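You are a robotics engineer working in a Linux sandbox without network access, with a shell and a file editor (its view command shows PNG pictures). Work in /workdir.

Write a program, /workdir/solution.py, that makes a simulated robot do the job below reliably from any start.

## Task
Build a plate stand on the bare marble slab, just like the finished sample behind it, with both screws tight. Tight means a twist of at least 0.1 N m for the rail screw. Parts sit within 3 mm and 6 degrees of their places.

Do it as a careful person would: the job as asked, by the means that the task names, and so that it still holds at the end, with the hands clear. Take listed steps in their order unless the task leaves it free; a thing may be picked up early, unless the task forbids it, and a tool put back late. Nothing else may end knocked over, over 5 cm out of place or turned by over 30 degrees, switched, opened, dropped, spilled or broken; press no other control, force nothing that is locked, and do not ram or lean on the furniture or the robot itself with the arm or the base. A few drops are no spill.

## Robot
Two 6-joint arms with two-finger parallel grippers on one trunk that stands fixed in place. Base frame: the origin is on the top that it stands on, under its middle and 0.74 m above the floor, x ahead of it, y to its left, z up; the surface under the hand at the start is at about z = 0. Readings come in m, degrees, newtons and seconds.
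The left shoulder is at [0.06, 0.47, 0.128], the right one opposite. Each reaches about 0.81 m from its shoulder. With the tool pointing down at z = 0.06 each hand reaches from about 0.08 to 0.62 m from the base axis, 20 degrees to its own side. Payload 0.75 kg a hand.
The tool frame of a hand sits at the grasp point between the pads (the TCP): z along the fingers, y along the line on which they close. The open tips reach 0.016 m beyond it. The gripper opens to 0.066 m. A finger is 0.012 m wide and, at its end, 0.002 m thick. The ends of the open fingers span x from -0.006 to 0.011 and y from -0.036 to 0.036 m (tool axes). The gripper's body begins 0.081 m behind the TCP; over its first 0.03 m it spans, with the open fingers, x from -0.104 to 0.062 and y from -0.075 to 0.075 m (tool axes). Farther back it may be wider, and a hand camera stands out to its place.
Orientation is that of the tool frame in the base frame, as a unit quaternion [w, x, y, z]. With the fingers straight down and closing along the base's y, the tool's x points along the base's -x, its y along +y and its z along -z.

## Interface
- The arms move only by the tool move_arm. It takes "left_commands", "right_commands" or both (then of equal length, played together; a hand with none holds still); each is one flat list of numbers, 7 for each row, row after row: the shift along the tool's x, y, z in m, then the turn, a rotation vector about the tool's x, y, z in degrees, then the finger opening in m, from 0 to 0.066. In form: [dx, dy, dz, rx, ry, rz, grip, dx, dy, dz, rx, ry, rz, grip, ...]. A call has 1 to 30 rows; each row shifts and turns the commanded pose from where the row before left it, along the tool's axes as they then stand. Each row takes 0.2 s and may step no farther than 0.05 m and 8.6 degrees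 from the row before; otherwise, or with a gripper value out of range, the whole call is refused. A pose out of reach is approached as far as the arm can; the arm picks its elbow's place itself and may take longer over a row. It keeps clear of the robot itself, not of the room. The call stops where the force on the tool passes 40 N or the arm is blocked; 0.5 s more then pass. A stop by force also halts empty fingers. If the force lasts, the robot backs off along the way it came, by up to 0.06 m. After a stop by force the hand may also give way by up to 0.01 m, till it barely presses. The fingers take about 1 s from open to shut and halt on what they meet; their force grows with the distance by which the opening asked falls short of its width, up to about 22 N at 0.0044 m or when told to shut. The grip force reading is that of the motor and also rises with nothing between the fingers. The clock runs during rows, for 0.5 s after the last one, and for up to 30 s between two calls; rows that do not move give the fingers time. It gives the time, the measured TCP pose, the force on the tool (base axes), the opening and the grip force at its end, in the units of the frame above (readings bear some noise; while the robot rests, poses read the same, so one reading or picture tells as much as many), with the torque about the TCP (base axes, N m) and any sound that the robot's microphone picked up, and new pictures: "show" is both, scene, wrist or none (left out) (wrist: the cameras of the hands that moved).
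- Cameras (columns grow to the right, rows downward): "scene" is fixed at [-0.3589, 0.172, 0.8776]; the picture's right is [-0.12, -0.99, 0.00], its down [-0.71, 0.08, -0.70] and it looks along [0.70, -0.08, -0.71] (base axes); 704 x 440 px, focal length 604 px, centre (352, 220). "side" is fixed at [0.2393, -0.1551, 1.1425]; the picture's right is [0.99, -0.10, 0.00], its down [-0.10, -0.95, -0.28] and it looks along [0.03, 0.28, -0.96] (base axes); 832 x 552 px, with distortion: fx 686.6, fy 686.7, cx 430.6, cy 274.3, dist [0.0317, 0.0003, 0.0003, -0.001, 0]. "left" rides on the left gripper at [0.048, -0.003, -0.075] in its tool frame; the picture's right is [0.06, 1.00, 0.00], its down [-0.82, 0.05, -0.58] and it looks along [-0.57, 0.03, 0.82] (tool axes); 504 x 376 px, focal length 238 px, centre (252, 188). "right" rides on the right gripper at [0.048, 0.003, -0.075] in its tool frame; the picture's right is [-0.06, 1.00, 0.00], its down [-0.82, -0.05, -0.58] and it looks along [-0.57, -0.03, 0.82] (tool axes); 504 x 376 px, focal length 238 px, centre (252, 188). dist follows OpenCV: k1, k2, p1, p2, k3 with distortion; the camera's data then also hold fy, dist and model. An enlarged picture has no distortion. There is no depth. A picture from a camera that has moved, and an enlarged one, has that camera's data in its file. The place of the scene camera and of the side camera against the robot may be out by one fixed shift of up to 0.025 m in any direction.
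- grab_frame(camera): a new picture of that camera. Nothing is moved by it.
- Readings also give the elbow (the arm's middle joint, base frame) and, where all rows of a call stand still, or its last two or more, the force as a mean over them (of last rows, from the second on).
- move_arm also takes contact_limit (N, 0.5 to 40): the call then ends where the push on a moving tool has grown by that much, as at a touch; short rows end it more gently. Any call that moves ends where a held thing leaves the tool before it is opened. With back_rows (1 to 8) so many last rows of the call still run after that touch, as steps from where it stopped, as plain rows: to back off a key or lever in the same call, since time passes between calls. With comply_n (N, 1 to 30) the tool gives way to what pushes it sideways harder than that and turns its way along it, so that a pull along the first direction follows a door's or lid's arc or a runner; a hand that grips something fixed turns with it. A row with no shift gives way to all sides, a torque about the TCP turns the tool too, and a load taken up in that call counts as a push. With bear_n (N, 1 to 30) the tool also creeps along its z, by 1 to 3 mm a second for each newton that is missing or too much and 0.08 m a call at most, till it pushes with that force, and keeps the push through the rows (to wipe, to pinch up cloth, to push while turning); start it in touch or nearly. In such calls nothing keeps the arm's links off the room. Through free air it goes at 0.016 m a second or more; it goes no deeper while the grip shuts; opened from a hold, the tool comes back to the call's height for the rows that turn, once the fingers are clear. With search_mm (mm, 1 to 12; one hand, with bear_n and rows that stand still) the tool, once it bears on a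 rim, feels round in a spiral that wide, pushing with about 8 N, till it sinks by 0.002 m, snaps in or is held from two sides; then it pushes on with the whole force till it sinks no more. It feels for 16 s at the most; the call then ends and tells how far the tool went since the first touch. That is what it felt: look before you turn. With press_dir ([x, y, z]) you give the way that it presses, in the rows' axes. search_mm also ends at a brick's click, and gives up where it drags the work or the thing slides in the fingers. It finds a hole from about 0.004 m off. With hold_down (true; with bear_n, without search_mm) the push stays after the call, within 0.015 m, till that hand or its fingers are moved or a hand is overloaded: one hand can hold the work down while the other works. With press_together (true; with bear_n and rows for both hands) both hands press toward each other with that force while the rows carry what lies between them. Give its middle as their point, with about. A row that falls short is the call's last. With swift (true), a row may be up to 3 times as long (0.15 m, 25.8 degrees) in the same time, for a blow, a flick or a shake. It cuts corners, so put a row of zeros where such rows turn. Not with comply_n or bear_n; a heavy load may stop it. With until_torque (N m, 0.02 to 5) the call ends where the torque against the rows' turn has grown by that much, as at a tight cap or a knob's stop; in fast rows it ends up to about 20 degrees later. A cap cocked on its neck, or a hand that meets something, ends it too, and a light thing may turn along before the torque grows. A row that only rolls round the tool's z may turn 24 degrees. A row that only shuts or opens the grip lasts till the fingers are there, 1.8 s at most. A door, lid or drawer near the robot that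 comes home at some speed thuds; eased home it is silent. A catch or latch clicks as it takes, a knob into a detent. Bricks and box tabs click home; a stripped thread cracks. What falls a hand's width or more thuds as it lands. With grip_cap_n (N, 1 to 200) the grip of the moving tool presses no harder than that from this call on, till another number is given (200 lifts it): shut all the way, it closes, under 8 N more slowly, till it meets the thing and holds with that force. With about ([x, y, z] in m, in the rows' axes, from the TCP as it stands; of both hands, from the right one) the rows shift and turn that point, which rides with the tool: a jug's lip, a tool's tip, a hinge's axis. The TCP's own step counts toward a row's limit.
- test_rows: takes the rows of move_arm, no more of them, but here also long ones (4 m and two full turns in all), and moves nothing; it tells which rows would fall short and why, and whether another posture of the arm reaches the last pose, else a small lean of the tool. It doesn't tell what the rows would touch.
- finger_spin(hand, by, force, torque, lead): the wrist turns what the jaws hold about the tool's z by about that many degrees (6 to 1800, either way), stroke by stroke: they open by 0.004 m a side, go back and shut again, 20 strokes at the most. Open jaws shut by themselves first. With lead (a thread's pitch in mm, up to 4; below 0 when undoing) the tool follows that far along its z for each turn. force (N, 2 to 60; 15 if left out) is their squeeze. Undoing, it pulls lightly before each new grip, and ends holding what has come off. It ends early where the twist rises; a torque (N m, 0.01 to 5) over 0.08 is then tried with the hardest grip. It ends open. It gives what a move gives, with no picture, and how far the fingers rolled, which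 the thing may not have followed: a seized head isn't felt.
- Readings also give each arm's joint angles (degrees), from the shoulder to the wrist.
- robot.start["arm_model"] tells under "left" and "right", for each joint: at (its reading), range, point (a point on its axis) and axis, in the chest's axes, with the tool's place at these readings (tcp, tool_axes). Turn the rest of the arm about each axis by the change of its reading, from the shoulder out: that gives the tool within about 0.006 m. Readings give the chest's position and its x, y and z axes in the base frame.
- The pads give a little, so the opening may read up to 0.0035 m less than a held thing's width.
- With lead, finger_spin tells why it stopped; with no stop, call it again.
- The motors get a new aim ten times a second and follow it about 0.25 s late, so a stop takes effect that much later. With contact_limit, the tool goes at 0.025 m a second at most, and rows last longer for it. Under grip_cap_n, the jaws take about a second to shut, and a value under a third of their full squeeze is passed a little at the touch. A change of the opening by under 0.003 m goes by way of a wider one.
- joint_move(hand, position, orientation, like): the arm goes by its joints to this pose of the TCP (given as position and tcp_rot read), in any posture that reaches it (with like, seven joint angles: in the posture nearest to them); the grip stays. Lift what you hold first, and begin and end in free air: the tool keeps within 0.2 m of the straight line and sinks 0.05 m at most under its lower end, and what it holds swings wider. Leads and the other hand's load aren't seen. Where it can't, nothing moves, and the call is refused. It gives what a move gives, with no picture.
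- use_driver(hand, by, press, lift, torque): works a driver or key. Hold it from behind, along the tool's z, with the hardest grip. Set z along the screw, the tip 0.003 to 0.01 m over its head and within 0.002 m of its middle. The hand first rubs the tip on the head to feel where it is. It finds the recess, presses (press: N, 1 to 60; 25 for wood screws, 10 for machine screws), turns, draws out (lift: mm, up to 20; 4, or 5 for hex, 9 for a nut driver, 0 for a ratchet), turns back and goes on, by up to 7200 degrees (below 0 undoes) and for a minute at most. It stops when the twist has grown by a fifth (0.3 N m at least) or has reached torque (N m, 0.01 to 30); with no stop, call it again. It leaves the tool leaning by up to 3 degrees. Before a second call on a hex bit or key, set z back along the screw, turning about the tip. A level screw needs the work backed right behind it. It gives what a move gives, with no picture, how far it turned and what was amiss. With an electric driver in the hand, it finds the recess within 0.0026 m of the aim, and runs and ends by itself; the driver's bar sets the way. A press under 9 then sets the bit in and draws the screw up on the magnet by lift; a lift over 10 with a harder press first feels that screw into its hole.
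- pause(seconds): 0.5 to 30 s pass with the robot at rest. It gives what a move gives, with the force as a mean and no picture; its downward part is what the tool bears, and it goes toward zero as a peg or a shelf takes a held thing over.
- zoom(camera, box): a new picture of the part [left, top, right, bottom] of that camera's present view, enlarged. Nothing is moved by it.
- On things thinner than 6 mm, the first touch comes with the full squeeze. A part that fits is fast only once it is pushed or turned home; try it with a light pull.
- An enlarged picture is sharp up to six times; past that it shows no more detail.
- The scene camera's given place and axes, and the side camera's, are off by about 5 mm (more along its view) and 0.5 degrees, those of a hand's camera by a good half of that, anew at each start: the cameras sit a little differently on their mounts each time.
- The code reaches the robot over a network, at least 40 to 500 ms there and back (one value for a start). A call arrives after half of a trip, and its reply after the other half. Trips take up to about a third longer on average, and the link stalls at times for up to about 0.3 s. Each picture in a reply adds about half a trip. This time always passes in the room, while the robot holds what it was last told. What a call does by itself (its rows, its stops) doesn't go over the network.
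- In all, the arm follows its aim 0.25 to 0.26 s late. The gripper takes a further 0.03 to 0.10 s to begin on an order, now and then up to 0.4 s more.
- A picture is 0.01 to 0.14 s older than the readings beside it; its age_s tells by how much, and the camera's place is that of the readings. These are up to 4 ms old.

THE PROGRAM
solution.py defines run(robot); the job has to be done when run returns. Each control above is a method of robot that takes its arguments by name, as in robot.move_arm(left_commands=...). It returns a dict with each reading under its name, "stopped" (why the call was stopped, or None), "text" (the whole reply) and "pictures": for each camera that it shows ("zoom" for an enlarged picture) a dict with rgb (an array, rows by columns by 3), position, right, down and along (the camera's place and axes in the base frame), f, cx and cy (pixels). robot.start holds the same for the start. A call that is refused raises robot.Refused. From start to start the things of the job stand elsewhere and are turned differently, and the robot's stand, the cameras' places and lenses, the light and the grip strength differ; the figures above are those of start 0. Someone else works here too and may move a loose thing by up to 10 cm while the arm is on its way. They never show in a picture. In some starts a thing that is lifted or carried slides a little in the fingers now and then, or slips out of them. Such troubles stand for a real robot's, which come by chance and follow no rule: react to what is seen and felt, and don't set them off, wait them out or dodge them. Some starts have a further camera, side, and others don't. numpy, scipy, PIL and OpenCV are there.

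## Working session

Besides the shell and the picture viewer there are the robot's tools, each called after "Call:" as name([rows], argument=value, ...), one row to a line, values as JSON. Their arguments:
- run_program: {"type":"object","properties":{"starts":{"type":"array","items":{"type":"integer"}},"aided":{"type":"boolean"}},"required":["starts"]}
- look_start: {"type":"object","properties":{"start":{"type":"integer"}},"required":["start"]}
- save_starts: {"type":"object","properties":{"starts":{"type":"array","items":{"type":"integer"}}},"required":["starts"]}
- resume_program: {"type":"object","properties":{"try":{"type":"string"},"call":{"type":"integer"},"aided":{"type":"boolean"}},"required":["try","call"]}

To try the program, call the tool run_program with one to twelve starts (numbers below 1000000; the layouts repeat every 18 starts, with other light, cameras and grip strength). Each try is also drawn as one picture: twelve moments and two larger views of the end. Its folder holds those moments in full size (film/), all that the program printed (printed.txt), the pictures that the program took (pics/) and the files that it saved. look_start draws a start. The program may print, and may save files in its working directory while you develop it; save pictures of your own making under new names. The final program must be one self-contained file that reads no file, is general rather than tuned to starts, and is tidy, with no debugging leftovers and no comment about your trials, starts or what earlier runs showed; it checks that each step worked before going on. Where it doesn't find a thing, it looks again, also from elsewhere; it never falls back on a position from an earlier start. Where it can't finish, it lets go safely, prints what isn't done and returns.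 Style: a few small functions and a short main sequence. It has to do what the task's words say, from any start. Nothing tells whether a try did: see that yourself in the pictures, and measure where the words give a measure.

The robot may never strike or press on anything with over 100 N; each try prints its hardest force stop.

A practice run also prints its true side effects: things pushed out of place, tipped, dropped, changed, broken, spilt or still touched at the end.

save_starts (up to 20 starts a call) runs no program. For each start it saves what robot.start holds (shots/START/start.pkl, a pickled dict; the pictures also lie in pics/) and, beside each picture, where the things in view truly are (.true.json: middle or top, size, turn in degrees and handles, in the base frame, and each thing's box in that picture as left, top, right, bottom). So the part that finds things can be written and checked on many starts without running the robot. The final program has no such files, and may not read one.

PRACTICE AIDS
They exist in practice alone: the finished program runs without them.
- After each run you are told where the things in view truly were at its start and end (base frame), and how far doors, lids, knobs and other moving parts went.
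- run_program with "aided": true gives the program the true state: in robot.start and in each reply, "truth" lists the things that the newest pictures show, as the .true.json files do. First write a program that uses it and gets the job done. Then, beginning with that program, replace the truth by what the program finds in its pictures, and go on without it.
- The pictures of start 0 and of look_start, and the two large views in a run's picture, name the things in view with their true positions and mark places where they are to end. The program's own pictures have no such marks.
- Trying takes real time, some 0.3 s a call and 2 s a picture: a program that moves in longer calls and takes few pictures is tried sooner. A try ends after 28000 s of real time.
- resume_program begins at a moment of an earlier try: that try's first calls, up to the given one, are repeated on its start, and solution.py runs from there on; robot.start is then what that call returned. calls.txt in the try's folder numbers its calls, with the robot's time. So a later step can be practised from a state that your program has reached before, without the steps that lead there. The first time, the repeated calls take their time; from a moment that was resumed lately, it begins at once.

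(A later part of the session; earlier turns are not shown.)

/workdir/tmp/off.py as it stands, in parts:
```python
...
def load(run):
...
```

Call:
run_program(starts=[1,3,5,6,7,8,9,10,11,12,13,14], aided=true)

```text
start 1: the program ran to its end; ended at 265 s after 161 calls; force stops 0; side effects: none; picture: runs/036_start1/film.png
truly, at the start (base frame, m): beech rail middle [0.41, 0.288, 0.01], turned -79.0 degrees; short peg middle [0.29, 0.451, 0.039], turned 79.0 degrees; short peg middle [0.283, 0.416, 0.039], turned 79.0 degrees; short peg middle [0.276, 0.381, 0.039], turned 79.0 degrees; short peg middle [0.269, 0.346, 0.039], turned 79.0 degrees; short peg middle [0.262, 0.31, 0.039], turned 79.0 degrees; beech rail middle [0.561, 0.346, 0.01], turned -100.0 degrees; long peg middle [0.337, 0.442, 0.059], turned 79.0 degrees; long peg middle [0.33, 0.407, 0.059], turned 79.0 degrees; long peg middle [0.323, 0.371, 0.059], turned 79.0 degrees; long peg middle [0.316, 0.336, 0.059], turned 79.0 degrees; long peg middle [0.309, 0.301, 0.059], turned 79.0 degrees; cutlery beaker middle [0.512, 0.102, 0.043], turned -29.0 degrees; rail screw middle [0.254, 0.271, 0.022], turned 79.0 degrees; rail screw middle [0.301, 0.262, 0.022], turned 79.0 degrees; bare marble slab middle [0.35, 0.0, 0.016], turned -90.0 degrees
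truly, at the end (base frame, m): beech rail middle [0.308, 0.03, 0.028], turned -90.0 degrees; short peg middle [0.29, 0.452, 0.039], turned 78.0 degrees; short peg middle [0.283, 0.417, 0.039], turned 78.0 degrees; short peg middle [0.275, 0.382, 0.039], turned 78.0 degrees; short peg middle [0.268, 0.346, 0.039], turned 78.0 degrees; short peg middle [0.261, 0.311, 0.039], turned 78.0 degrees; beech rail middle [0.392, 0.03, 0.028], turned 90.0 degrees; long peg middle [0.337, 0.442, 0.059], turned 78.0 degrees; long peg middle [0.33, 0.407, 0.059], turned 78.0 degrees; long peg middle [0.322, 0.372, 0.059], turned 78.0 degrees; long peg middle [0.315, 0.337, 0.059], turned 78.0 degrees; long peg middle [0.308, 0.301, 0.059], turned 78.0 degrees; cutlery beaker middle [0.35, -0.121, 0.061], turned -44.0 degrees; rail screw middle [0.308, 0.134, 0.032], turned 45.0 degrees; rail screw middle [0.392, 0.134, 0.032], turned -90.0 degrees; filter bowl middle [0.36, -0.428, 0.08], turned -90.0 degrees
Trying again: the hand can't get at the screwdriver
Not done: a pose is out of reach
b1 r1 r1 s1 s1 !160 !161 | 161 calls 349 s

start 3: the program ran to its end; ended at 1317 s after 767 calls; force stops 0; side effects: none; picture: runs/036_start3/film.png
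truly, at the start (base frame, m): beech rail middle [0.369, 0.336, 0.01], turned -80.0 degrees; short peg middle [0.222, 0.416, 0.039], turned 68.0 degrees; short peg middle [0.209, 0.383, 0.039], turned 68.0 degrees; short peg middle [0.195, 0.349, 0.039], turned 68.0 degrees; short peg middle [0.182, 0.316, 0.039], turned 68.0 degrees; short peg middle [0.169, 0.282, 0.039], turned 68.0 degrees; beech rail middle [0.501, 0.375, 0.01], turned -70.0 degrees; long peg middle [0.267, 0.398, 0.059], turned 68.0 degrees; long peg middle [0.253, 0.365, 0.059], turned 68.0 degrees; long peg middle [0.24, 0.331, 0.059], turned 68.0 degrees; long peg middle [0.227, 0.298, 0.059], turned 68.0 degrees; long peg middle [0.213, 0.265, 0.059], turned 68.0 degrees; cutlery beaker middle [0.537, 0.137, 0.043], turned 82.0 degrees; rail screw middle [0.154, 0.245, 0.022], turned 68.0 degrees; rail screw middle [0.199, 0.227, 0.022], turned 68.0 degrees; bare marble slab middle [0.35, 0.0, 0.016], turned -90.0 degrees
truly, at the end (base frame, m): beech rail middle [0.392, 0.031, 0.028], turned -90.0 degrees; short peg middle [0.307, -0.046, 0.056], turned -45.0 degrees; short peg middle [0.307, -0.008, 0.056], turned 90.0 degrees; short peg middle [0.306, 0.03, 0.056], turned 91.0 degrees; short peg middle [0.306, 0.068, 0.055], turned 93.0 degrees; short peg middle [0.305, 0.106, 0.055], turned 61.0 degrees; beech rail middle [0.306, 0.03, 0.028], turned -89.0 degrees; long peg middle [0.392, -0.045, 0.076], turned 130.0 degrees; long peg middle [0.392, -0.007, 0.076], turned 91.0 degrees; long peg middle [0.391, 0.031, 0.076], turned 91.0 degrees; long peg middle [0.391, 0.069, 0.075], turned 90.0 degrees; long peg middle [0.391, 0.107, 0.075], turned 46.0 degrees; cutlery beaker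 middle [0.35, -0.12, 0.061], turned 58.0 degrees; rail screw middle [0.306, 0.134, 0.026], turned 9.0 degrees; rail screw middle [0.39, 0.135, 0.026], turned -114.0 degrees; filter bowl middle [0.36, -0.428, 0.08], turned -90.0 degrees
Trying again: the tip of the screwdriver is not seen
Trying again: the tip of the screwdriver is not seen
b1 r7 r4 s1 s1 !270 !337 T !468 !527 T p1 p1 p1 p1 p1 p1 p1 p1 p3 p1 | 767 calls 1842 s

start 5: the program ran to its end; ended at 1080 s after 645 calls; force stops 0; side effects: none; picture: runs/036_start5/film.png
truly, at the start (base frame, m): beech rail middle [0.361, 0.354, 0.01], turned -94.0 degrees; short peg middle [0.179, 0.393, 0.039], turned 91.0 degrees; short peg middle [0.179, 0.357, 0.039], turned 91.0 degrees; short peg middle [0.18, 0.321, 0.039], turned 91.0 degrees; short peg middle [0.18, 0.285, 0.039], turned 91.0 degrees; short peg middle [0.181, 0.249, 0.039], turned 91.0 degrees; beech rail middle [0.505, 0.309, 0.01], turned -71.0 degrees; long peg middle [0.227, 0.393, 0.059], turned 91.0 degrees; long peg middle [0.227, 0.357, 0.059], turned 91.0 degrees; long peg middle [0.228, 0.321, 0.059], turned 91.0 degrees; long peg middle [0.228, 0.285, 0.059], turned 91.0 degrees; long peg middle [0.229, 0.249, 0.059], turned 91.0 degrees; cutlery beaker middle [0.491, 0.115, 0.043], turned -62.0 degrees; rail screw middle [0.181, 0.209, 0.022], turned 91.0 degrees; rail screw middle [0.229, 0.209, 0.022], turned 91.0 degrees; filter bowl middle [0.36, -0.428, 0.08], turned -90.0 degrees
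truly, at the end (base frame, m): beech rail middle [0.308, 0.03, 0.028], turned -90.0 degrees; short peg middle [0.308, -0.046, 0.056], turned 75.0 degrees; short peg middle [0.308, -0.007, 0.056], turned 91.0 degrees; short peg middle [0.308, 0.031, 0.056], turned 90.0 degrees; short peg middle [0.308, 0.069, 0.056], turned 106.0 degrees; short peg middle [0.309, 0.106, 0.055], turned 75.0 degrees; beech rail middle [0.393, 0.03, 0.028], turned -90.0 degrees; long peg middle [0.393, -0.046, 0.076], turned 60.0 degrees; long peg middle [0.393, -0.008, 0.076], turned 107.0 degrees; long peg middle [0.393, 0.03, 0.076], turned 90.0 degrees; long peg middle [0.393, 0.068, 0.075], turned 93.0 degrees; long peg middle [0.393, 0.106, 0.075], turned 75.0 degrees; cutlery beaker middle [0.35, -0.121, 0.061], turned -101.0 degrees; rail screw middle [0.308, 0.134, 0.026], turned 38.0 degrees; rail screw middle [0.392, 0.134, 0.026], turned -125.0 degrees; filter bowl middle [0.36, -0.428, 0.08], turned -90.0 degrees
Trying again: the beaker is not where it was
!34 b1 r1 r7 s1 s1 !302 T !389 T p1 p5 p1 p1 p1 p1 p1 p1 p2 p1 | 645 calls 1537 s

start 6: the program ran to its end; ended at 788 s after 423 calls; force stops 0; side effects: dr driver is still touched; picture: runs/036_start6/film.png
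truly, at the start (base frame, m): beech rail middle [0.236, 0.393, 0.01], turned 64.0 degrees; short peg middle [0.415, 0.39, 0.039], turned 65.0 degrees; short peg middle [0.399, 0.358, 0.039], turned 65.0 degrees; short peg middle [0.384, 0.325, 0.039], turned 65.0 degrees; short peg middle [0.369, 0.293, 0.039], turned 65.0 degrees; short peg middle [0.354, 0.26, 0.039], turned 65.0 degrees; beech rail middle [0.539, 0.296, 0.01], turned -85.0 degrees; long peg middle [0.458, 0.37, 0.059], turned 65.0 degrees; long peg middle [0.443, 0.337, 0.059], turned 65.0 degrees; long peg middle [0.428, 0.305, 0.059], turned 65.0 degrees; long peg middle [0.412, 0.272, 0.059], turned 65.0 degrees; long peg middle [0.397, 0.24, 0.059], turned 65.0 degrees; cutlery beaker middle [0.483, 0.119, 0.043], turned -61.0 degrees; rail screw middle [0.337, 0.224, 0.022], turned 65.0 degrees; rail screw middle [0.38, 0.203, 0.022], turned 65.0 degrees; filter bowl middle [0.36, -0.428, 0.08], turned -90.0 degrees
truly, at the end (base frame, m): beech rail middle [0.407, 0.029, 0.028], turned -98.0 degrees; short peg middle [0.415, 0.391, 0.039], turned 64.0 degrees; short peg middle [0.399, 0.358, 0.039], turned 64.0 degrees; short peg middle [0.383, 0.326, 0.039], turned 64.0 degrees; short peg middle [0.368, 0.293, 0.039], turned 64.0 degrees; short peg middle [0.352, 0.261, 0.039], turned 64.0 degrees; beech rail middle [0.308, 0.03, 0.028], turned -90.0 degrees; long peg middle [0.458, 0.37, 0.059], turned 64.0 degrees; long peg middle [0.442, 0.338, 0.059], turned 64.0 degrees; long peg middle [0.427, 0.305, 0.059], turned 64.0 degrees; long peg middle [0.411, 0.273, 0.059], turned 64.0 degrees; long peg middle [0.396, 0.24, 0.059], turned 64.0 degrees; cutlery beaker middle [0.35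, -0.121, 0.061], turned -72.0 degrees; rail screw middle [0.308, 0.134, 0.032], turned 44.0 degrees; rail screw middle [0.423, 0.131, 0.034], turned -98.0 degrees; cross screwdriver middle [0.25, 0.111, 0.17], turned -50.0 degrees
Trying again: the beaker is not where it was
Trying again: the arm was stopped: stopped in row 1 (left hand): the held thing left the tool; the commanded pose is now the measured one
Trying again: the tip of the screwdriver is not seen
Trying again: the tip of the screwdriver is not seen
Trying again: the tip of the screwdriver is not seen
Trying again: the tip of the screwdriver is not seen
Not done: the tip of the screwdriver is not seen
!33 b1 r1 !108 r1 s1 s1 !235 !282 !329 !376 !423 | 423 calls 952 s

start 7: the program ran to its end; ended at 3 s after 1 calls; force stops 0; side effects: none; picture: runs/036_start7/film.png
truly, at the start (base frame, m): beech rail middle [0.524, 0.302, 0.01], turned 107.0 degrees; short peg middle [0.266, 0.426, 0.039], turned 88.0 degrees; short peg middle [0.265, 0.39, 0.039], turned 88.0 degrees; short peg middle [0.263, 0.354, 0.039], turned 88.0 degrees; short peg middle [0.262, 0.318, 0.039], turned 88.0 degrees; short peg middle [0.26, 0.282, 0.039], turned 88.0 degrees; beech rail middle [0.404, 0.311, 0.01], turned -83.0 degrees; long peg middle [0.314, 0.424, 0.059], turned 88.0 degrees; long peg middle [0.313, 0.388, 0.059], turned 88.0 degrees; long peg middle [0.311, 0.353, 0.059], turned 88.0 degrees; long peg middle [0.31, 0.317, 0.059], turned 88.0 degrees; long peg middle [0.308, 0.281, 0.059], turned 88.0 degrees; cutlery beaker middle [0.545, 0.123, 0.043], turned 69.0 degrees; rail screw middle [0.259, 0.243, 0.022], turned 88.0 degrees; rail screw middle [0.307, 0.241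, 0.022], turned 88.0 degrees; bare marble slab middle [0.35, 0.0, 0.016], turned -90.0 degrees
truly, at the end (base frame, m): beech rail middle [0.524, 0.302, 0.01], turned 107.0 degrees; short peg middle [0.266, 0.426, 0.039], turned 88.0 degrees; short peg middle [0.265, 0.39, 0.039], turned 88.0 degrees; short peg middle [0.263, 0.354, 0.039], turned 88.0 degrees; short peg middle [0.262, 0.318, 0.039], turned 88.0 degrees; short peg middle [0.26, 0.282, 0.039], turned 88.0 degrees; beech rail middle [0.404, 0.311, 0.01], turned -83.0 degrees; long peg middle [0.314, 0.424, 0.059], turned 88.0 degrees; long peg middle [0.313, 0.388, 0.059], turned 88.0 degrees; long peg middle [0.311, 0.353, 0.059], turned 88.0 degrees; long peg middle [0.31, 0.317, 0.059], turned 88.0 degrees; long peg middle [0.308, 0.281, 0.059], turned 88.0 degrees; cutlery beaker middle [0.545, 0.123, 0.043], turned 69.0 degrees; rail screw middle [0.259, 0.243, 0.022], turned 88.0 degrees; rail screw middle [0.307, 0.241, 0.022], turned 88.0 degrees; cross screwdriver middle [0.485, -0.142, 0.015], turned -91.0 degrees
Not done: the right hand is in the way
 | 1 calls 3 s

start 8: the program ran to its end; ended at 1094 s after 552 calls; force stops 0; side effects: none; picture: runs/036_start8/film.png
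truly, at the start (base frame, m): beech rail middle [0.374, 0.387, 0.01], turned 94.0 degrees; short peg middle [0.268, 0.4, 0.039], turned 57.0 degrees; short peg middle [0.249, 0.369, 0.039], turned 57.0 degrees; short peg middle [0.229, 0.339, 0.039], turned 57.0 degrees; short peg middle [0.21, 0.309, 0.039], turned 57.0 degrees; short peg middle [0.19, 0.279, 0.039], turned 57.0 degrees; beech rail middle [0.543, 0.38, 0.01], turned -71.0 degrees; long peg middle [0.309, 0.373, 0.059], turned 57.0 degrees; long peg middle [0.289, 0.343, 0.059], turned 57.0 degrees; long peg middle [0.27, 0.313, 0.059], turned 57.0 degrees; long peg middle [0.25, 0.283, 0.059], turned 57.0 degrees; long peg middle [0.23, 0.253, 0.059], turned 57.0 degrees; cutlery beaker middle [0.43, 0.216, 0.043], turned 29.0 degrees; rail screw middle [0.168, 0.245, 0.022], turned 57.0 degrees; rail screw middle [0.209, 0.219, 0.022], turned 57.0 degrees; filter bowl middle [0.36, -0.428, 0.08], turned -90.0 degrees
truly, at the end (base frame, m): beech rail middle [0.308, 0.03, 0.028], turned 90.0 degrees; short peg middle [0.271, 0.402, 0.039], turned 57.0 degrees; short peg middle [0.251, 0.372, 0.039], turned 57.0 degrees; short peg middle [0.231, 0.342, 0.039], turned 57.0 degrees; short peg middle [0.211, 0.312, 0.039], turned 57.0 degrees; short peg middle [0.192, 0.281, 0.039], turned 57.0 degrees; beech rail middle [0.392, 0.03, 0.028], turned -90.0 degrees; long peg middle [0.311, 0.376, 0.059], turned 57.0 degrees; long peg middle [0.291, 0.346, 0.059], turned 57.0 degrees; long peg middle [0.271, 0.315, 0.059], turned 57.0 degrees; long peg middle [0.252, 0.285, 0.059], turned 57.0 degrees; long peg middle [0.232, 0.255, 0.059], turned 57.0 degrees; cutlery beaker middle [0.35, -0.122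, 0.061], turned -3.0 degrees; rail screw middle [0.308, 0.134, 0.029], turned -49.0 degrees; rail screw middle [0.392, 0.134, 0.026], turned -115.0 degrees; cross screwdriver middle [0.172, 0.207, 0.013], turned -36.0 degrees
Trying again: the tip of the screwdriver is not seen
Trying again: the screwdriver is not where it was
Trying again: the screwdriver is not where it was
Trying again: the fingers missed the screwdriver
Not done: the screwdriver is not where it was
b1 r3 r1 s1 s2 !346 T !457 !486 !512 !542 !552 | 552 calls 1469 s

start 9: the program ran to its end; ended at 189 s after 407 calls; force stops 0; side effects: none; picture: runs/036_start9/film.png
truly, at the start (base frame, m): beech rail middle [0.312, 0.397, 0.01], turned -97.0 degrees; short peg middle [0.075, 0.361, 0.039], turned 91.0 degrees; short peg middle [0.075, 0.325, 0.039], turned 91.0 degrees; short peg middle [0.075, 0.289, 0.039], turned 91.0 degrees; short peg middle [0.076, 0.253, 0.039], turned 91.0 degrees; short peg middle [0.076, 0.217, 0.039], turned 91.0 degrees; beech rail middle [0.402, 0.431, 0.01], turned -92.0 degrees; long peg middle [0.123, 0.361, 0.059], turned 91.0 degrees; long peg middle [0.123, 0.325, 0.059], turned 91.0 degrees; long peg middle [0.123, 0.289, 0.059], turned 91.0 degrees; long peg middle [0.124, 0.253, 0.059], turned 91.0 degrees; long peg middle [0.124, 0.217, 0.059], turned 91.0 degrees; cutlery beaker middle [0.389, 0.232, 0.043], turned -122.0 degrees; rail screw middle [0.077, 0.177, 0.022], turned 91.0 degrees; rail screw middle [0.125, 0.177, 0.022], turned 91.0 degrees; filter bowl middle [0.26, -0.482, 0.08], turned 13.0 degrees
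truly, at the end (base frame, m): beech rail middle [0.312, 0.397, 0.01], turned -97.0 degrees; short peg middle [0.075, 0.361, 0.039], turned 91.0 degrees; short peg middle [0.075, 0.325, 0.039], turned 91.0 degrees; short peg middle [0.075, 0.289, 0.039], turned 91.0 degrees; short peg middle [0.076, 0.253, 0.039], turned 91.0 degrees; short peg middle [0.076, 0.217, 0.039], turned 91.0 degrees; beech rail middle [0.402, 0.431, 0.01], turned -92.0 degrees; long peg middle [0.123, 0.361, 0.059], turned 91.0 degrees; long peg middle [0.123, 0.325, 0.059], turned 91.0 degrees; long peg middle [0.123, 0.289, 0.059], turned 91.0 degrees; long peg middle [0.124, 0.253, 0.059], turned 91.0 degrees; long peg middle [0.124, 0.217, 0.059], turned 91.0 degrees; cutlery beaker middle [0.389, 0.232, 0.043], turned -122.0 degrees; rail screw middle [0.077, 0.177, 0.022], turned 91.0 degrees; rail screw middle [0.125, 0.177, 0.022], turned 91.0 degrees; filter bowl middle [0.26, -0.482, 0.08], turned 13.0 degrees
(0.075, 0.361, 0.064)
(0.075, 0.361, 0.072)
(0.075, 0.361, 0.078)
 | 407 calls 255 s

start 10: the program ran to its end; ended at 988 s after 561 calls; force stops 0; side effects: dr driver is still touched; picture: runs/036_start10/film.png
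truly, at the start (base frame, m): beech rail middle [0.163, 0.13, 0.01], turned -60.0 degrees; short peg middle [0.271, 0.4, 0.039], turned 90.0 degrees; short peg middle [0.271, 0.364, 0.039], turned 90.0 degrees; short peg middle [0.271, 0.328, 0.039], turned 90.0 degrees; short peg middle [0.271, 0.292, 0.039], turned 90.0 degrees; short peg middle [0.271, 0.256, 0.039], turned 90.0 degrees; beech rail middle [0.531, 0.31, 0.01], turned -92.0 degrees; long peg middle [0.319, 0.4, 0.059], turned 90.0 degrees; long peg middle [0.319, 0.364, 0.059], turned 90.0 degrees; long peg middle [0.319, 0.328, 0.059], turned 90.0 degrees; long peg middle [0.319, 0.292, 0.059], turned 90.0 degrees; long peg middle [0.319, 0.256, 0.059], turned 90.0 degrees; cutlery beaker middle [0.414, 0.271, 0.043], turned 158.0 degrees; rail screw middle [0.271, 0.216, 0.022], turned 90.0 degrees; rail screw middle [0.319, 0.216, 0.022], turned 90.0 degrees; filter bowl middle [0.36, -0.428, 0.08], turned -90.0 degrees
truly, at the end (base frame, m): beech rail middle [0.308, 0.03, 0.028], turned -90.0 degrees; short peg middle [0.271, 0.401, 0.039], turned 90.0 degrees; short peg middle [0.271, 0.365, 0.039], turned 90.0 degrees; short peg middle [0.271, 0.329, 0.039], turned 90.0 degrees; short peg middle [0.27, 0.293, 0.039], turned 90.0 degrees; short peg middle [0.27, 0.257, 0.039], turned 90.0 degrees; beech rail middle [0.401, 0.03, 0.028], turned -95.0 degrees; long peg middle [0.319, 0.401, 0.059], turned 90.0 degrees; long peg middle [0.319, 0.365, 0.059], turned 90.0 degrees; long peg middle [0.319, 0.329, 0.059], turned 90.0 degrees; long peg middle [0.318, 0.293, 0.059], turned 90.0 degrees; long peg middle [0.318, 0.257, 0.059], turned 90.0 degrees; cutlery beaker middle [0.351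, -0.121, 0.061], turned -158.0 degrees; rail screw middle [0.308, 0.134, 0.032], turned 45.0 degrees; rail screw middle [0.408, 0.133, 0.034], turned -95.0 degrees; cross screwdriver middle [0.256, 0.107, 0.178], turned -45.0 degrees
Trying again: the hand can't get a straight grip on the screwdriver
Trying again: the tip of the screwdriver is not seen
Trying again: the tip of the screwdriver is not seen
Trying again: the hand can't get a straight grip on the screwdriver
Not done: the tip of the screwdriver is not seen
b2 r3 r1 s1 s1 !246 !335 !430 !509 !561 | 561 calls 1123 s

start 11: the program ran to its end; ended at 953 s after 516 calls; force stops 0; side effects: dr driver is still touched; picture: runs/036_start11/film.png
truly, at the start (base frame, m): beech rail middle [0.357, 0.329, 0.01], turned -110.0 degrees; short peg middle [0.179, 0.417, 0.039], turned 84.0 degrees; short peg middle [0.175, 0.382, 0.039], turned 84.0 degrees; short peg middle [0.171, 0.346, 0.039], turned 84.0 degrees; short peg middle [0.167, 0.31, 0.039], turned 84.0 degrees; short peg middle [0.163, 0.274, 0.039], turned 84.0 degrees; beech rail middle [0.476, 0.318, 0.01], turned -70.0 degrees; long peg middle [0.226, 0.412, 0.059], turned 84.0 degrees; long peg middle [0.223, 0.376, 0.059], turned 84.0 degrees; long peg middle [0.219, 0.341, 0.059], turned 84.0 degrees; long peg middle [0.215, 0.305, 0.059], turned 84.0 degrees; long peg middle [0.211, 0.269, 0.059], turned 84.0 degrees; cutlery beaker middle [0.518, 0.149, 0.043], turned -29.0 degrees; rail screw middle [0.159, 0.234, 0.022], turned 84.0 degrees; rail screw middle [0.207, 0.229, 0.022], turned 84.0 degrees; bare marble slab middle [0.35, 0.0, 0.016], turned -90.0 degrees
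truly, at the end (base frame, m): beech rail middle [0.394, 0.029, 0.028], turned -90.0 degrees; short peg middle [0.179, 0.42, 0.039], turned 84.0 degrees; short peg middle [0.175, 0.384, 0.039], turned 84.0 degrees; short peg middle [0.171, 0.348, 0.039], turned 84.0 degrees; short peg middle [0.167, 0.312, 0.039], turned 84.0 degrees; short peg middle [0.163, 0.277, 0.039], turned 84.0 degrees; beech rail middle [0.309, 0.03, 0.028], turned -90.0 degrees; long peg middle [0.226, 0.414, 0.059], turned 84.0 degrees; long peg middle [0.222, 0.379, 0.059], turned 84.0 degrees; long peg middle [0.218, 0.343, 0.059], turned 84.0 degrees; long peg middle [0.214, 0.307, 0.059], turned 84.0 degrees; long peg middle [0.21, 0.271, 0.059], turned 84.0 degrees; cutlery beaker middle [0.35, -0.121, 0.061], turned -59.0 degrees; rail screw middle [0.31, 0.134, 0.026], turned 25.0 degrees; rail screw middle [0.394, 0.134, 0.026], turned -112.0 degrees; cross screwdriver middle [0.31, 0.14, 0.194], turned -140.0 degrees
Trying again: the hand can't get a straight grip on the screwdriver
Trying again: the screwdriver is not where it was
Trying again: the screwdriver can't be put back
Trying again: the screwdriver can't be put back
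Not done: the screwdriver can't be put back
b2 r7 r2 s1 s2 !268 !286 !419 T !509 T !512 !514 !516 | 516 calls 1420 s

start 12: the program ran to its end; ended at 1595 s after 853 calls; force stops 0; side effects: none; picture: runs/036_start12/film.png
truly, at the start (base frame, m): beech rail middle [0.483, 0.345, 0.01], turned 42.0 degrees; short peg middle [0.251, 0.384, 0.039], turned 101.0 degrees; short peg middle [0.258, 0.349, 0.039], turned 101.0 degrees; short peg middle [0.265, 0.313, 0.039], turned 101.0 degrees; short peg middle [0.272, 0.278, 0.039], turned 101.0 degrees; short peg middle [0.278, 0.243, 0.039], turned 101.0 degrees; beech rail middle [0.129, 0.123, 0.01], turned 79.0 degrees; long peg middle [0.298, 0.393, 0.059], turned 101.0 degrees; long peg middle [0.305, 0.358, 0.059], turned 101.0 degrees; long peg middle [0.312, 0.322, 0.059], turned 101.0 degrees; long peg middle [0.319, 0.287, 0.059], turned 101.0 degrees; long peg middle [0.325, 0.252, 0.059], turned 101.0 degrees; cutlery beaker middle [0.531, 0.118, 0.043], turned 162.0 degrees; rail screw middle [0.286, 0.203, 0.022], turned 101.0 degrees; rail screw middle [0.333, 0.212, 0.022], turned 101.0 degrees; filter bowl middle [0.36, -0.428, 0.08], turned -90.0 degrees
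truly, at the end (base frame, m): beech rail middle [0.391, 0.031, 0.028], turned -90.0 degrees; short peg middle [0.307, -0.046, 0.056], turned 106.0 degrees; short peg middle [0.307, -0.008, 0.056], turned 90.0 degrees; short peg middle [0.306, 0.03, 0.055], turned 91.0 degrees; short peg middle [0.305, 0.068, 0.055], turned 108.0 degrees; short peg middle [0.305, 0.106, 0.055], turned 76.0 degrees; beech rail middle [0.306, 0.03, 0.028], turned 91.0 degrees; long peg middle [0.391, -0.045, 0.076], turned 110.0 degrees; long peg middle [0.391, -0.007, 0.076], turned 91.0 degrees; long peg middle [0.391, 0.031, 0.076], turned 93.0 degrees; long peg middle [0.391, 0.068, 0.076], turned 92.0 degrees; long peg middle [0.391, 0.107, 0.075], turned 60.0 degrees; cutlery beaker middle [0.35, -0.121, 0.061], turned 147.0 degrees; rail screw middle [0.306, 0.134, 0.026], turned 23.0 degrees; rail screw middle [0.39, 0.135, 0.026], turned -112.0 degrees; filter bowl middle [0.36, -0.428, 0.08], turned -90.0 degrees
Trying again: the hand can't get a straight grip on the screwdriver
Trying again: the tip of the screwdriver is not seen
b1 r1 r1 s1 s1 !220 !442 !515 T !606 T p2 p1 p3 p1 p1 p1 p1 p1 p3 p1 | 853 calls 2235 s

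start 13: the program ran to its end; ended at 1381 s after 774 calls; force stops 0; side effects: none; picture: runs/036_start13/film.png
truly, at the start (base frame, m): beech rail middle [0.241, 0.297, 0.01], turned 104.0 degrees; short peg middle [0.061, 0.277, 0.039], turned 100.0 degrees; short peg middle [0.067, 0.241, 0.039], turned 100.0 degrees; short peg middle [0.073, 0.206, 0.039], turned 100.0 degrees; short peg middle [0.079, 0.17, 0.039], turned 100.0 degrees; short peg middle [0.085, 0.135, 0.039], turned 100.0 degrees; beech rail middle [0.369, 0.375, 0.01], turned 62.0 degrees; long peg middle [0.108, 0.285, 0.059], turned 100.0 degrees; long peg middle [0.114, 0.249, 0.059], turned 100.0 degrees; long peg middle [0.12, 0.214, 0.059], turned 100.0 degrees; long peg middle [0.126, 0.178, 0.059], turned 100.0 degrees; long peg middle [0.132, 0.143, 0.059], turned 100.0 degrees; cutlery beaker middle [0.419, 0.185, 0.043], turned 97.0 degrees; rail screw middle [0.092, 0.095, 0.022], turned 100.0 degrees; rail screw middle [0.139, 0.103, 0.022], turned 100.0 degrees; filter bowl middle [0.26, -0.428, 0.08], turned -90.0 degrees
truly, at the end (base frame, m): beech rail middle [0.293, 0.029, 0.028], turned 90.0 degrees; short peg middle [0.208, -0.046, 0.056], turned 116.0 degrees; short peg middle [0.209, -0.008, 0.056], turned 117.0 degrees; short peg middle [0.209, 0.029, 0.056], turned 120.0 degrees; short peg middle [0.209, 0.067, 0.056], turned 118.0 degrees; short peg middle [0.21, 0.105, 0.055], turned 105.0 degrees; beech rail middle [0.209, 0.03, 0.028], turned -90.0 degrees; long peg middle [0.293, -0.047, 0.076], turned 111.0 degrees; long peg middle [0.293, -0.009, 0.076], turned 105.0 degrees; long peg middle [0.294, 0.029, 0.076],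 turned 105.0 degrees; long peg middle [0.294, 0.067, 0.076], turned 104.0 degrees; long peg middle [0.294, 0.105, 0.075], turned 104.0 degrees; cutlery beaker middle [0.251, -0.122, 0.061], turned 67.0 degrees; rail screw middle [0.209, 0.134, 0.026], turned 69.0 degrees; rail screw middle [0.293, 0.134, 0.026], turned -84.0 degrees; filter bowl middle [0.26, -0.428, 0.08], turned -90.0 degrees
Trying again: the arm was stopped: stopped in row 1 (left hand): the held thing left the tool; the commanded pose is now the measured one
Trying again: the tip of the screwdriver meets nothing
b2 r1 r5 s1 s1 !201 !243 !354 T !500 T p2 p1 p1 p3 p1 p2 p7 p1 p2 p1 | 774 calls 1973 s

start 14: the program ran to its end; ended at 1488 s after 835 calls; force stops 0; side effects: none; picture: runs/036_start14/film.png
truly, at the start (base frame, m): beech rail middle [0.35, 0.306, 0.01], turned -90.0 degrees; short peg middle [0.217, 0.412, 0.039], turned 100.0 degrees; short peg middle [0.223, 0.376, 0.039], turned 100.0 degrees; short peg middle [0.229, 0.341, 0.039], turned 100.0 degrees; short peg middle [0.235, 0.305, 0.039], turned 100.0 degrees; short peg middle [0.241, 0.27, 0.039], turned 100.0 degrees; beech rail middle [0.462, 0.376, 0.01], turned 75.0 degrees; long peg middle [0.265, 0.42, 0.059], turned 100.0 degrees; long peg middle [0.271, 0.384, 0.059], turned 100.0 degrees; long peg middle [0.277, 0.349, 0.059], turned 100.0 degrees; long peg middle [0.283, 0.313, 0.059], turned 100.0 degrees; long peg middle [0.289, 0.278, 0.059], turned 100.0 degrees; cutlery beaker middle [0.483, 0.117, 0.043], turned -61.0 degrees; rail screw middle [0.248, 0.23, 0.022], turned 100.0 degrees; rail screw middle [0.295, 0.238, 0.022], turned 100.0 degrees; bare marble slab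 middle [0.35, 0.0, 0.016], turned -90.0 degrees
truly, at the end (base frame, m): beech rail middle [0.393, 0.029, 0.028], turned 90.0 degrees; short peg middle [0.309, -0.046, 0.056], turned 105.0 degrees; short peg middle [0.309, -0.008, 0.056], turned 107.0 degrees; short peg middle [0.309, 0.03, 0.056], turned 105.0 degrees; short peg middle [0.309, 0.068, 0.056], turned 105.0 degrees; short peg middle [0.31, 0.106, 0.055], turned 87.0 degrees; beech rail middle [0.309, 0.03, 0.028], turned -90.0 degrees; long peg middle [0.393, -0.047, 0.076], turned 59.0 degrees; long peg middle [0.393, -0.008, 0.076], turned 90.0 degrees; long peg middle [0.393, 0.029, 0.076], turned 90.0 degrees; long peg middle [0.394, 0.068, 0.075], turned 90.0 degrees; long peg middle [0.394, 0.106, 0.075], turned 60.0 degrees; cutlery beaker middle [0.35, -0.121, 0.061], turned -75.0 degrees; rail screw middle [0.309, 0.134, 0.026], turned 43.0 degrees; rail screw middle [0.393, 0.134, 0.026], turned -117.0 degrees; filter bowl middle [0.36, -0.428, 0.08], turned -90.0 degrees
Trying again: the rail is not seen in the fingers
Trying again: the rail is not seen in the fingers
Trying again: the hand can't get a straight grip on the screwdriver
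Trying again: the hand can't get a straight grip on the screwdriver
b1 !70 !79 r1 r3 s1 s1 !256 !353 !493 T !552 T p1 p2 p1 p1 p1 p1 p7 p2 p1 p7 | 835 calls 2002 s
```

```bash
cd /workdir; cat runs/036_start7/trace.txt; python3 - <<'E'
import pickle
L=pickle.load(open('runs/036_start7/log.pkl','rb'))['log']
for n,k,r in L: print(n,k,r['text'])
for s in range(18):
    st=pickle.load(open(f'shots/{s}/start.pkl','rb')); print(s, st['right_position'], st['left_position'], list(st['pictures']))
E
tail -8 runs/036_start1/trace.txt
```

```text
joint_move {'hand': 'right', 'position': [0.33, -0.45, 0.26], 'orientation': [0, 0, 1, 0], 'like': [0, 0, 0, 90, 0, 90, 0]} clock: 2.7
left_position: [0.2943, 0.43, 0.3323]
left_tcp_rot: [-0.005, -0.001, 1.0, 0.001]
left_ft_force: [-1.4, -0.3, -1.6]
left_wrist_torque: [0.03, -0.15, -0.01]
left_opening: 0.066
left_gripper_force: 0.0
left_joint angles: [9.7, -19.3, 0.0, 89.6, 0.0, 110.3, 9.7]
left_elbow: [0.0181, 0.4772, 0.4309]
right_position: [0.4314, -0.1192, 0.2534]
right_tcp_rot: [0.005, 0.002, 1.0, 0.002]
right_ft_force: [1.1, 1.5, -3.9]
right_wrist_torque: [0.13, -0.16, -0.03]
right_opening: 0.066
right_gripper_force: 0.2
right_joint angles: [43.4, 50.8, 0.0, 1.9, -0.2, 126.7, 43.5]
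right_elbow: [0.256, -0.2839, 0.272]
chest position: [0.0002, 0.0, 0.1281]
chest axes: [[1.0, 0.0, 0.0], [0.0, 1.0, 0.0], [0.0, 0.0, 1.0]]
0 [0.3953, -0.4703, 0.2031] [0.3251, 0.3895, 0.2468] ['scene', 'right', 'left', 'side']
1 [0.2887, 0.0099, 0.2114] [0.3234, 0.4783, 0.2346] ['scene', 'right', 'left', 'side']
2 [0.3955, -0.4695, 0.2036] [0.3307, 0.4167, 0.3055] ['scene', 'right', 'left', 'side']
3 [0.2887, 0.0102, 0.2119] [0.2896, 0.4293, 0.3083] ['scene', 'right', 'left', 'side']
4 [0.289, 0.0093, 0.2118] [0.3645, 0.443, 0.2961] ['scene', 'right', 'left', 'side']
5 [0.3954, -0.4701, 0.2033] [0.3602, 0.4806, 0.3016] ['scene', 'right', 'left', 'side']
6 [0.3956, -0.4698, 0.2036] [0.3445, 0.4114, 0.2824] ['scene', 'right', 'left', 'side']
7 [0.2895, 0.0123, 0.1989] [0.2943, 0.43, 0.3322] ['scene', 'right', 'left', 'side']
8 [0.3956, -0.4703, 0.204] [0.3355, 0.4711, 0.2615] ['scene', 'right', 'left', 'side']
9 [0.3956, -0.4699, 0.2031] [0.2841, 0.3075, 0.3041] ['scene', 'right', 'left', 'side']
10 [0.3953, -0.4702, 0.2037] [0.2828, 0.3079, 0.3397] ['scene', 'right', 'left', 'side']
11 [0.2886, 0.0017, 0.2115] [0.3472, 0.4149, 0.308] ['scene', 'right', 'left', 'side']
12 [0.3958, -0.4692, 0.2035] [0.2733, 0.3164, 0.3415] ['scene', 'right', 'left', 'side']
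13 [0.3943, -0.4698, 0.2033] [0.2901, 0.3021, 0.3294] ['scene', 'right', 'left', 'side']
14 [0.2891, 0.005, 0.2126] [0.3643, 0.412, 0.2379] ['scene', 'right', 'left', 'side']
15 [0.3956, -0.4704, 0.2037] [0.2618, 0.4057, 0.3094] ['scene', 'right', 'left', 'side']
16 [0.2892, 0.0061, 0.2115] [0.3851, 0.4136, 0.2741] ['scene', 'right', 'left', 'side']
17 [0.2888, 0.0056, 0.211] [0.3187, 0.4813, 0.2379] ['scene', 'right', 'left', 'side']
150      to [ 0.  0. -1.] at [-0.1  0.5 -0.4] F [-0.7, -1.1, 8.1] op 9.5
150    lower True -0.4
155    refit rail True 171 0.80 [ 0.1 -0.3  0.2 -0.  -0.  -0. ]
155    sight True 15 0.41 [-0.2  0.7 -0.8 -0.4  0.   0. ] true [308. 134.] z[16. 48.] tilt 0 yaw 45.0
155 === take_driver
160 survey screwdriver [538.2   9.8  -7.7]
160 TROUBLE in choose_grip : the hand can't get at the screwdriver
161 TROUBLE in follow : a pose is out of reach
```

View /workdir/runs/036_start1/film.png

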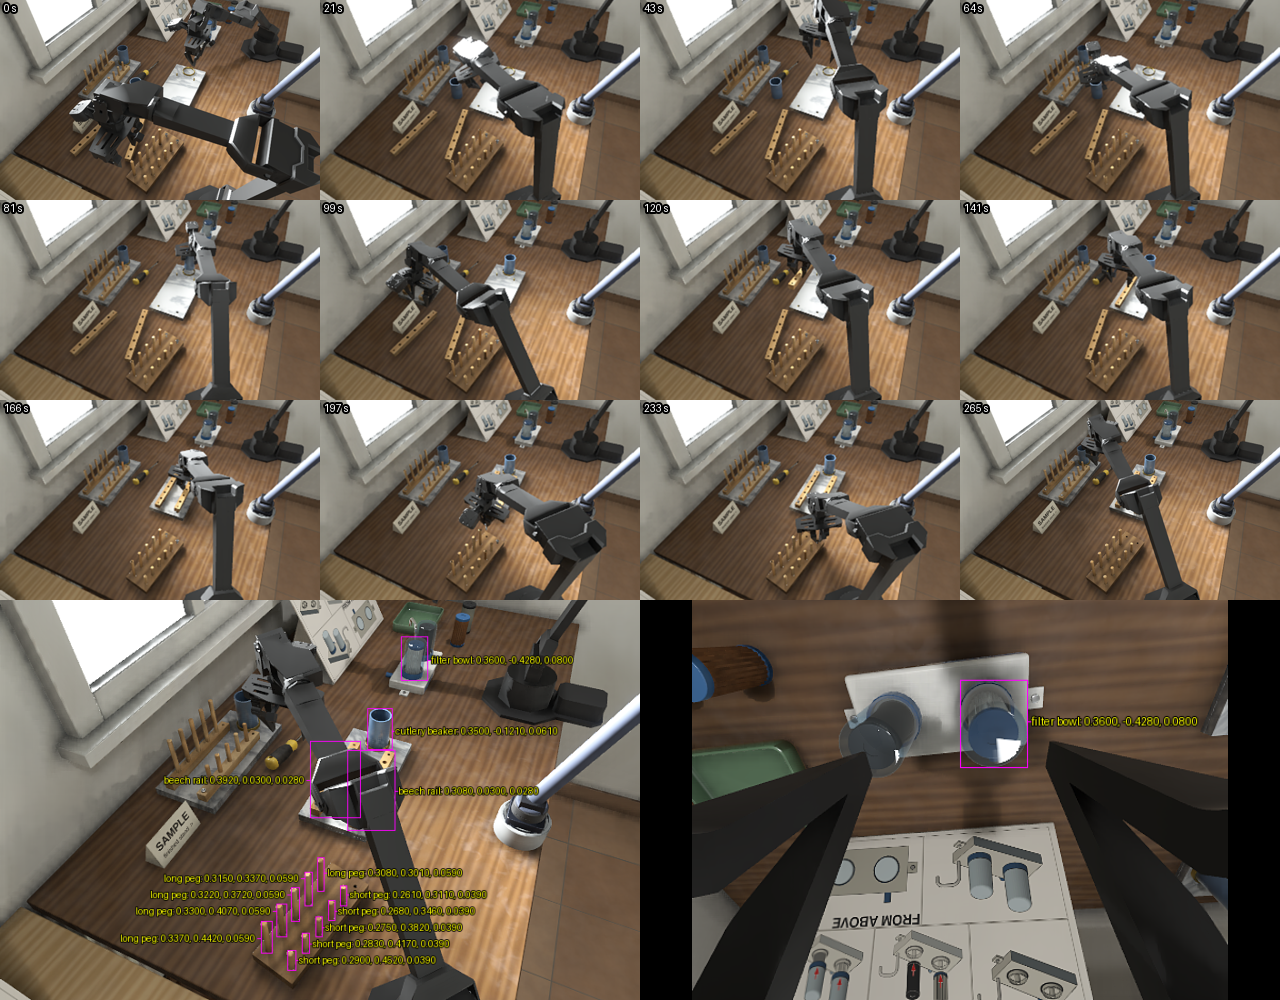

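```bash
cd /workdir; for s in 10 11 12 14; do echo "#### $s"; awk '/take_driver/{p=1} p' runs/036_start$s/trace.txt | grep -E "===|survey|grip|holding|TROUBLE|tip sc|   tip|gauged" | head -48 | cut -c1-120; done
```

```text
#### 10
169 === take_driver
174 survey screwdriver [530.   64.   -5.5]
175    grip [0] spin 5 q [ 29.4  48.4  64.3  48.7  54.  -86.3]
185    holding op 33.3 21.6
196 survey screwdriver [531.6 144.4  -6.5]
197    grip [1] spin 10 q [ 24.4  40.5  75.3  39.3  53.3 -83.2]
207    holding op 33.0 22.0
231 survey screwdriver [531.9 226.3  -2.2]
232    grip [1] spin 5 q [ 15.4  35.8  84.2  41.3  55.7 -94.5]
242    holding op 33.0 21.8
246 TROUBLE in take_driver : the hand can't get a straight grip on the screwdriver
249 === take_driver
270 survey screwdriver [532.3 305.9  -3.7]
271    grip [0] spin 5 q [   2.9   35.6   89.1   50.9   63.2 -113.3]
281    holding op 32.7 22.1
303 survey screwdriver [535.4 386.2  -2.4]
304    grip [1] spin 0 q [  -3.7   35.4   84.9   37.7   68.9 -113. ]
314    holding op 32.7 21.8
314 === swing_upright
320 === drive
325    tip scores ['0.03', '0.02']
330    tip scores ['0.02', '0.02']
335    tip scores ['0.02', '0.02']
335 TROUBLE in find_tip : the tip of the screwdriver is not seen
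337 === put_back
350 survey screwdriver [528.8  72.9  -2.1]
350 === take_driver
351    grip [1] spin 5 q [ 31.3  47.   63.   35.7  54.3 -72.9]
361    holding op 33.0 22.0
372 survey screwdriver [530.9 151.7  -3.3]
373    grip [1] spin 5 q [ 23.5  40.4  75.5  39.5  54.7 -85.6]
383    holding op 33.0 21.6
398 survey screwdriver [533.3 232.9  -4. ]
399    grip [1] spin 0 q [ 14.2  38.   80.   39.9  61.7 -99.2]
409    holding op 32.7 21.7
409 === swing_upright
415 === drive
420    tip scores ['0.01', '0.01']
425    tip scores ['0.01', '0.01']
430    tip scores ['0.01', '0.01']
430 TROUBLE in find_tip : the tip of the screwdriver is not seen
432 === put_back
446 survey screwdriver [528.8  65.3  -3.7]
446 === take_driver
447    grip [1] spin 5 q [ 31.8  48.5  60.   35.3  56.1 -73. ]
457    holding op 33.0 21.7
468 survey screwdriver [528.1 147.2  -4.1]
469    grip [1] spin 5 q [ 24.   40.5  75.3  39.4  55.  -85.7]
#### 11
198 === take_driver
203 survey screwdriver [530.6  40.5 -10.3]
204    grip [1] spin 10 q [ 33.7  53.   51.2  33.8  59.5 -69.9]
214    holding op 32.8 31.3
225 survey screwdriver [532.3 121.7  -5.2]
226    grip [1] spin 5 q [ 26.2  43.8  69.1  38.1  56.6 -82.6]
236    holding op 32.8 31.9
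251 survey screwdriver [533.2 201.2  -5.1]
252    grip [1] spin 5 q [ 18.   38.2  79.6  40.4  57.5 -93.1]
262    holding op 32.8 32.1
268 TROUBLE in take_driver : the hand can't get a straight grip on the screwdriver
271 === take_driver
280 survey screwdriver [536.6 283.7  -8. ]
281    grip [1] spin 0 q [   8.3   38.2   79.6   38.4   67.3 -106.5]
286 TROUBLE in locate : the screwdriver is not where it was
289 === take_driver
306 survey screwdriver [534.  282.5  -6.7]
307    grip [1] spin 0 q [   8.5   37.4   81.2   38.9   65.9 -106. ]
317    holding op 32.4 31.8
317 === swing_upright
323 === drive
328    tip scores ['1.12', '0.14']
328    tip [ -4.5   5.8 167.6] true [229.  79.] z[ 49. 256.] tilt 84 yaw -29.0
334    gauged [ -4.5   5.7 167.4]
369    tip scores ['1.26', '0.30']
369    tip [ -3.8   6.  167.4] true [233.  77.] z[ 53. 260.] tilt 84 yaw -31.0
376    gauged [ -3.7   6.  167.4]
402    tip scores ['1.22', '0.34']
402    tip [ -3.    6.  167.4] true [232.  77.] z[ 55. 263.] tilt 84 yaw -31.0
409    gauged [ -3.    6.  167.5]
419 TROUBLE in follow : the arm was stopped: stopped in row 30 (left hand): the torque grew by the amount asked; the com
422 === drive
427    tip scores ['1.18', '0.29']
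427    tip [ -2.2   6.5 167.5] true [231.  80.] z[ 48. 255.] tilt 85 yaw -26.0
433    gauged [ -2.2   6.5 167.2]
454    tip scores ['1.19', '0.19']
454    tip [ -3.5   8.8 167.2] true [229.  80.] z[ 48. 255.] tilt 85 yaw -18.0
461    gauged [ -3.4   8.7 166.6]
482    tip scores ['1.20', '0.19']
482    tip [ -3.5   8.8 166.6] true [229.  80.] z[ 50. 258.] tilt 85 yaw -19.0
489    gauged [ -3.5   8.8 166.7]
509 TROUBLE in follow : the arm was stopped: stopped in row 6 (left hand): the torque grew by the amount asked; the comm
512 === put_back
512 TROUBLE in put_back : the screwdriver can't be put back
514 === put_back
514 TROUBLE in put_back : the screwdriver can't be put back
516 === put_back
516 TROUBLE in put_back : the screwdriver can't be put back
#### 12
153 === take_driver
158 survey screwdriver [532.1 -32.2 -16. ]
159    grip [0] spin 30 q [ 39.9  55.8  49.8  37.1  42.8 -56.8]
169    holding op 33.9 21.5
181 survey screwdriver [534.8  43.4   5.1]
182    grip [1] spin 5 q [ 34.5  49.3  58.5  31.9  50.7 -61.2]
192    holding op 33.3 23.6
203 survey screwdriver [537.1 124.3   4.4]
204    grip [0] spin 10 q [ 25.3  38.8  83.   54.8  40.9 -87.9]
214    holding op 33.3 22.9
220 TROUBLE in take_driver : the hand can't get a straight grip on the screwdriver
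223 === take_driver
232 survey screwdriver [540.1 202.3   7.4]
233    grip [1] spin 10 q [ 19.5  34.   87.6  41.5  43.8 -80.1]
243    holding op 33.6 23.2
256 survey screwdriver [542.  284.6   9.2]
257    grip [1] spin 5 q [  9.2  31.8  91.4  43.2  50.2 -93.2]
267    holding op 32.5 22.8
289 survey screwdriver [540.6 363.1   9.3]
290    grip [0] spin 0 q [  -4.    33.9   92.3   51.9   61.5 -113.9]
300    holding op 32.5 22.9
300 === swing_upright
306 === drive
311    tip scores ['1.30', '0.40']
311    tip [ -4.2  17.8 166.3] true [232.  81.] z[ 50. 258.] tilt 85 yaw 3.0
317    gauged [ -3.9  17.6 164.7]
363    tip scores ['1.32', '0.39']
363    tip [ -3.8  16.5 164.7] true [234.  84.] z[ 46. 255.] tilt 86 yaw 0.0
370    gauged [ -3.6  16.5 164.1]
379    tip scores ['1.20', '0.25']
379    tip [ -9.8  15.7 164.1] true [233.  82.] z[ 47. 256.] tilt 84 yaw -10.0
385    gauged [ -9.7  15.7 163.8]
401    tip scores ['1.06', '0.17']
401    tip [-11.5  14.8 163.8] true [233.  80.] z[ 48. 257.] tilt 83 yaw -13.0
407    gauged [-11.4  14.7 163.4]
416    tip scores ['0.82', '0.17']
416    tip [-15.5  14.5 163.4] true [235.  80.] z[ 49. 258.] tilt 81 yaw -19.0
422    gauged [-15.3  14.4 162.6]
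432    tip scores ['0.28', '0.17']
437    tip scores ['0.36', '0.18']
442    tip scores ['0.28', '0.16']
442 TROUBLE in find_tip : the tip of the screwdriver is not seen
444 === put_back
459 survey screwdriver [521.5 -14.7  -1.6]
459 === take_driver
460    grip [1] spin 5 q [ 39.1  59.6  38.5  29.2  60.1 -57.3]
470    holding op 32.9 22.9
483 survey screwdriver [522.   64.9  -1.4]
#### 14
184 === take_driver
189 survey screwdriver [543.8  -6.8 -27.3]
190    grip [0] spin 30 q [ 35.2  60.   41.4  41.5  55.9 -69.1]
200    holding op 33.8 18.6
212 survey screwdriver [544.   69.   -5.6]
213    grip [1] spin 10 q [ 31.   50.   57.2  34.3  56.  -70. ]
223    holding op 34.3 20.8
239 survey screwdriver [542.6 148.4  -4.3]
240    grip [1] spin 5 q [ 23.2  43.1  70.4  38.5  57.3 -84.8]
250    holding op 33.5 20.7
256 TROUBLE in take_driver : the hand can't get a straight grip on the screwdriver
259 === take_driver
269 survey screwdriver [543.2 228.6  -7.6]
270    grip [1] spin 5 q [ 14.5  39.4  77.3  39.6  61.7 -97. ]
280    holding op 32.7 21.1
304 survey screwdriver [546.3 309.   -7.3]
305    grip [0] spin 5 q [   2.4   39.3   82.    48.5   68.  -112.9]
315    holding op 33.2 21.1
337 survey screwdriver [548.  388.   -8.8]
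338    grip [0] spin 5 q [  -6.7   40.7   79.3   44.9   75.5 -118.4]
348    holding op 32.9 21.1
353 TROUBLE in take_driver : the hand can't get a straight grip on the screwdriver
356 === take_driver
373 survey screwdriver [546.6 468.6  -7.5]
374    grip [1] spin 0 q [ -12.7   41.3   73.9   33.1   80.3 -120.4]
384    holding op 32.7 21.2
384 === swing_upright
390 === drive
395    tip scores ['0.78', '0.20']
395    tip [ -1.2   3.  165.6] true [228.  78.] z[ 47. 254.] tilt 86 yaw -36.0
401    gauged [ -1.2   3.  165.3]
410    tip scores ['0.48', '0.18']
410    tip [ -7.5   5.8 165.3] true [232.  78.] z[ 48. 256.] tilt 83 yaw -33.0
416    gauged [ -7.4   5.7 165. ]
431    tip scores ['0.71', '0.19']
431    tip [  0.5   9.3 165. ] true [230.  82.] z[ 47. 254.] tilt 87 yaw -7.0
437    gauged [  0.4   9.3 165.3]
452    tip scores ['0.70', '0.21']
452    tip [ -1.5  10.  165.3] true [229.  81.] z[ 47. 255.] tilt 86 yaw -9.0
458    gauged [ -1.4  10.  164.9]
493 TROUBLE in follow : the arm was stopped: stopped in row 7 (left hand): the torque grew by the amount asked; the comm
496 === drive
501    tip scores ['0.66', '0.18']
501    tip [  1.   10.  164.9] true [230.  81.] z[ 52. 259.] tilt 86 yaw -10.0
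508    gauged [  1.   10.  165.1]
552 TROUBLE in follow : the arm was stopped: stopped in row 8 (left hand): the torque grew by the amount asked; the comm
555 === put_back
569 survey screwdriver [535.4  24.7  -9.2]
```

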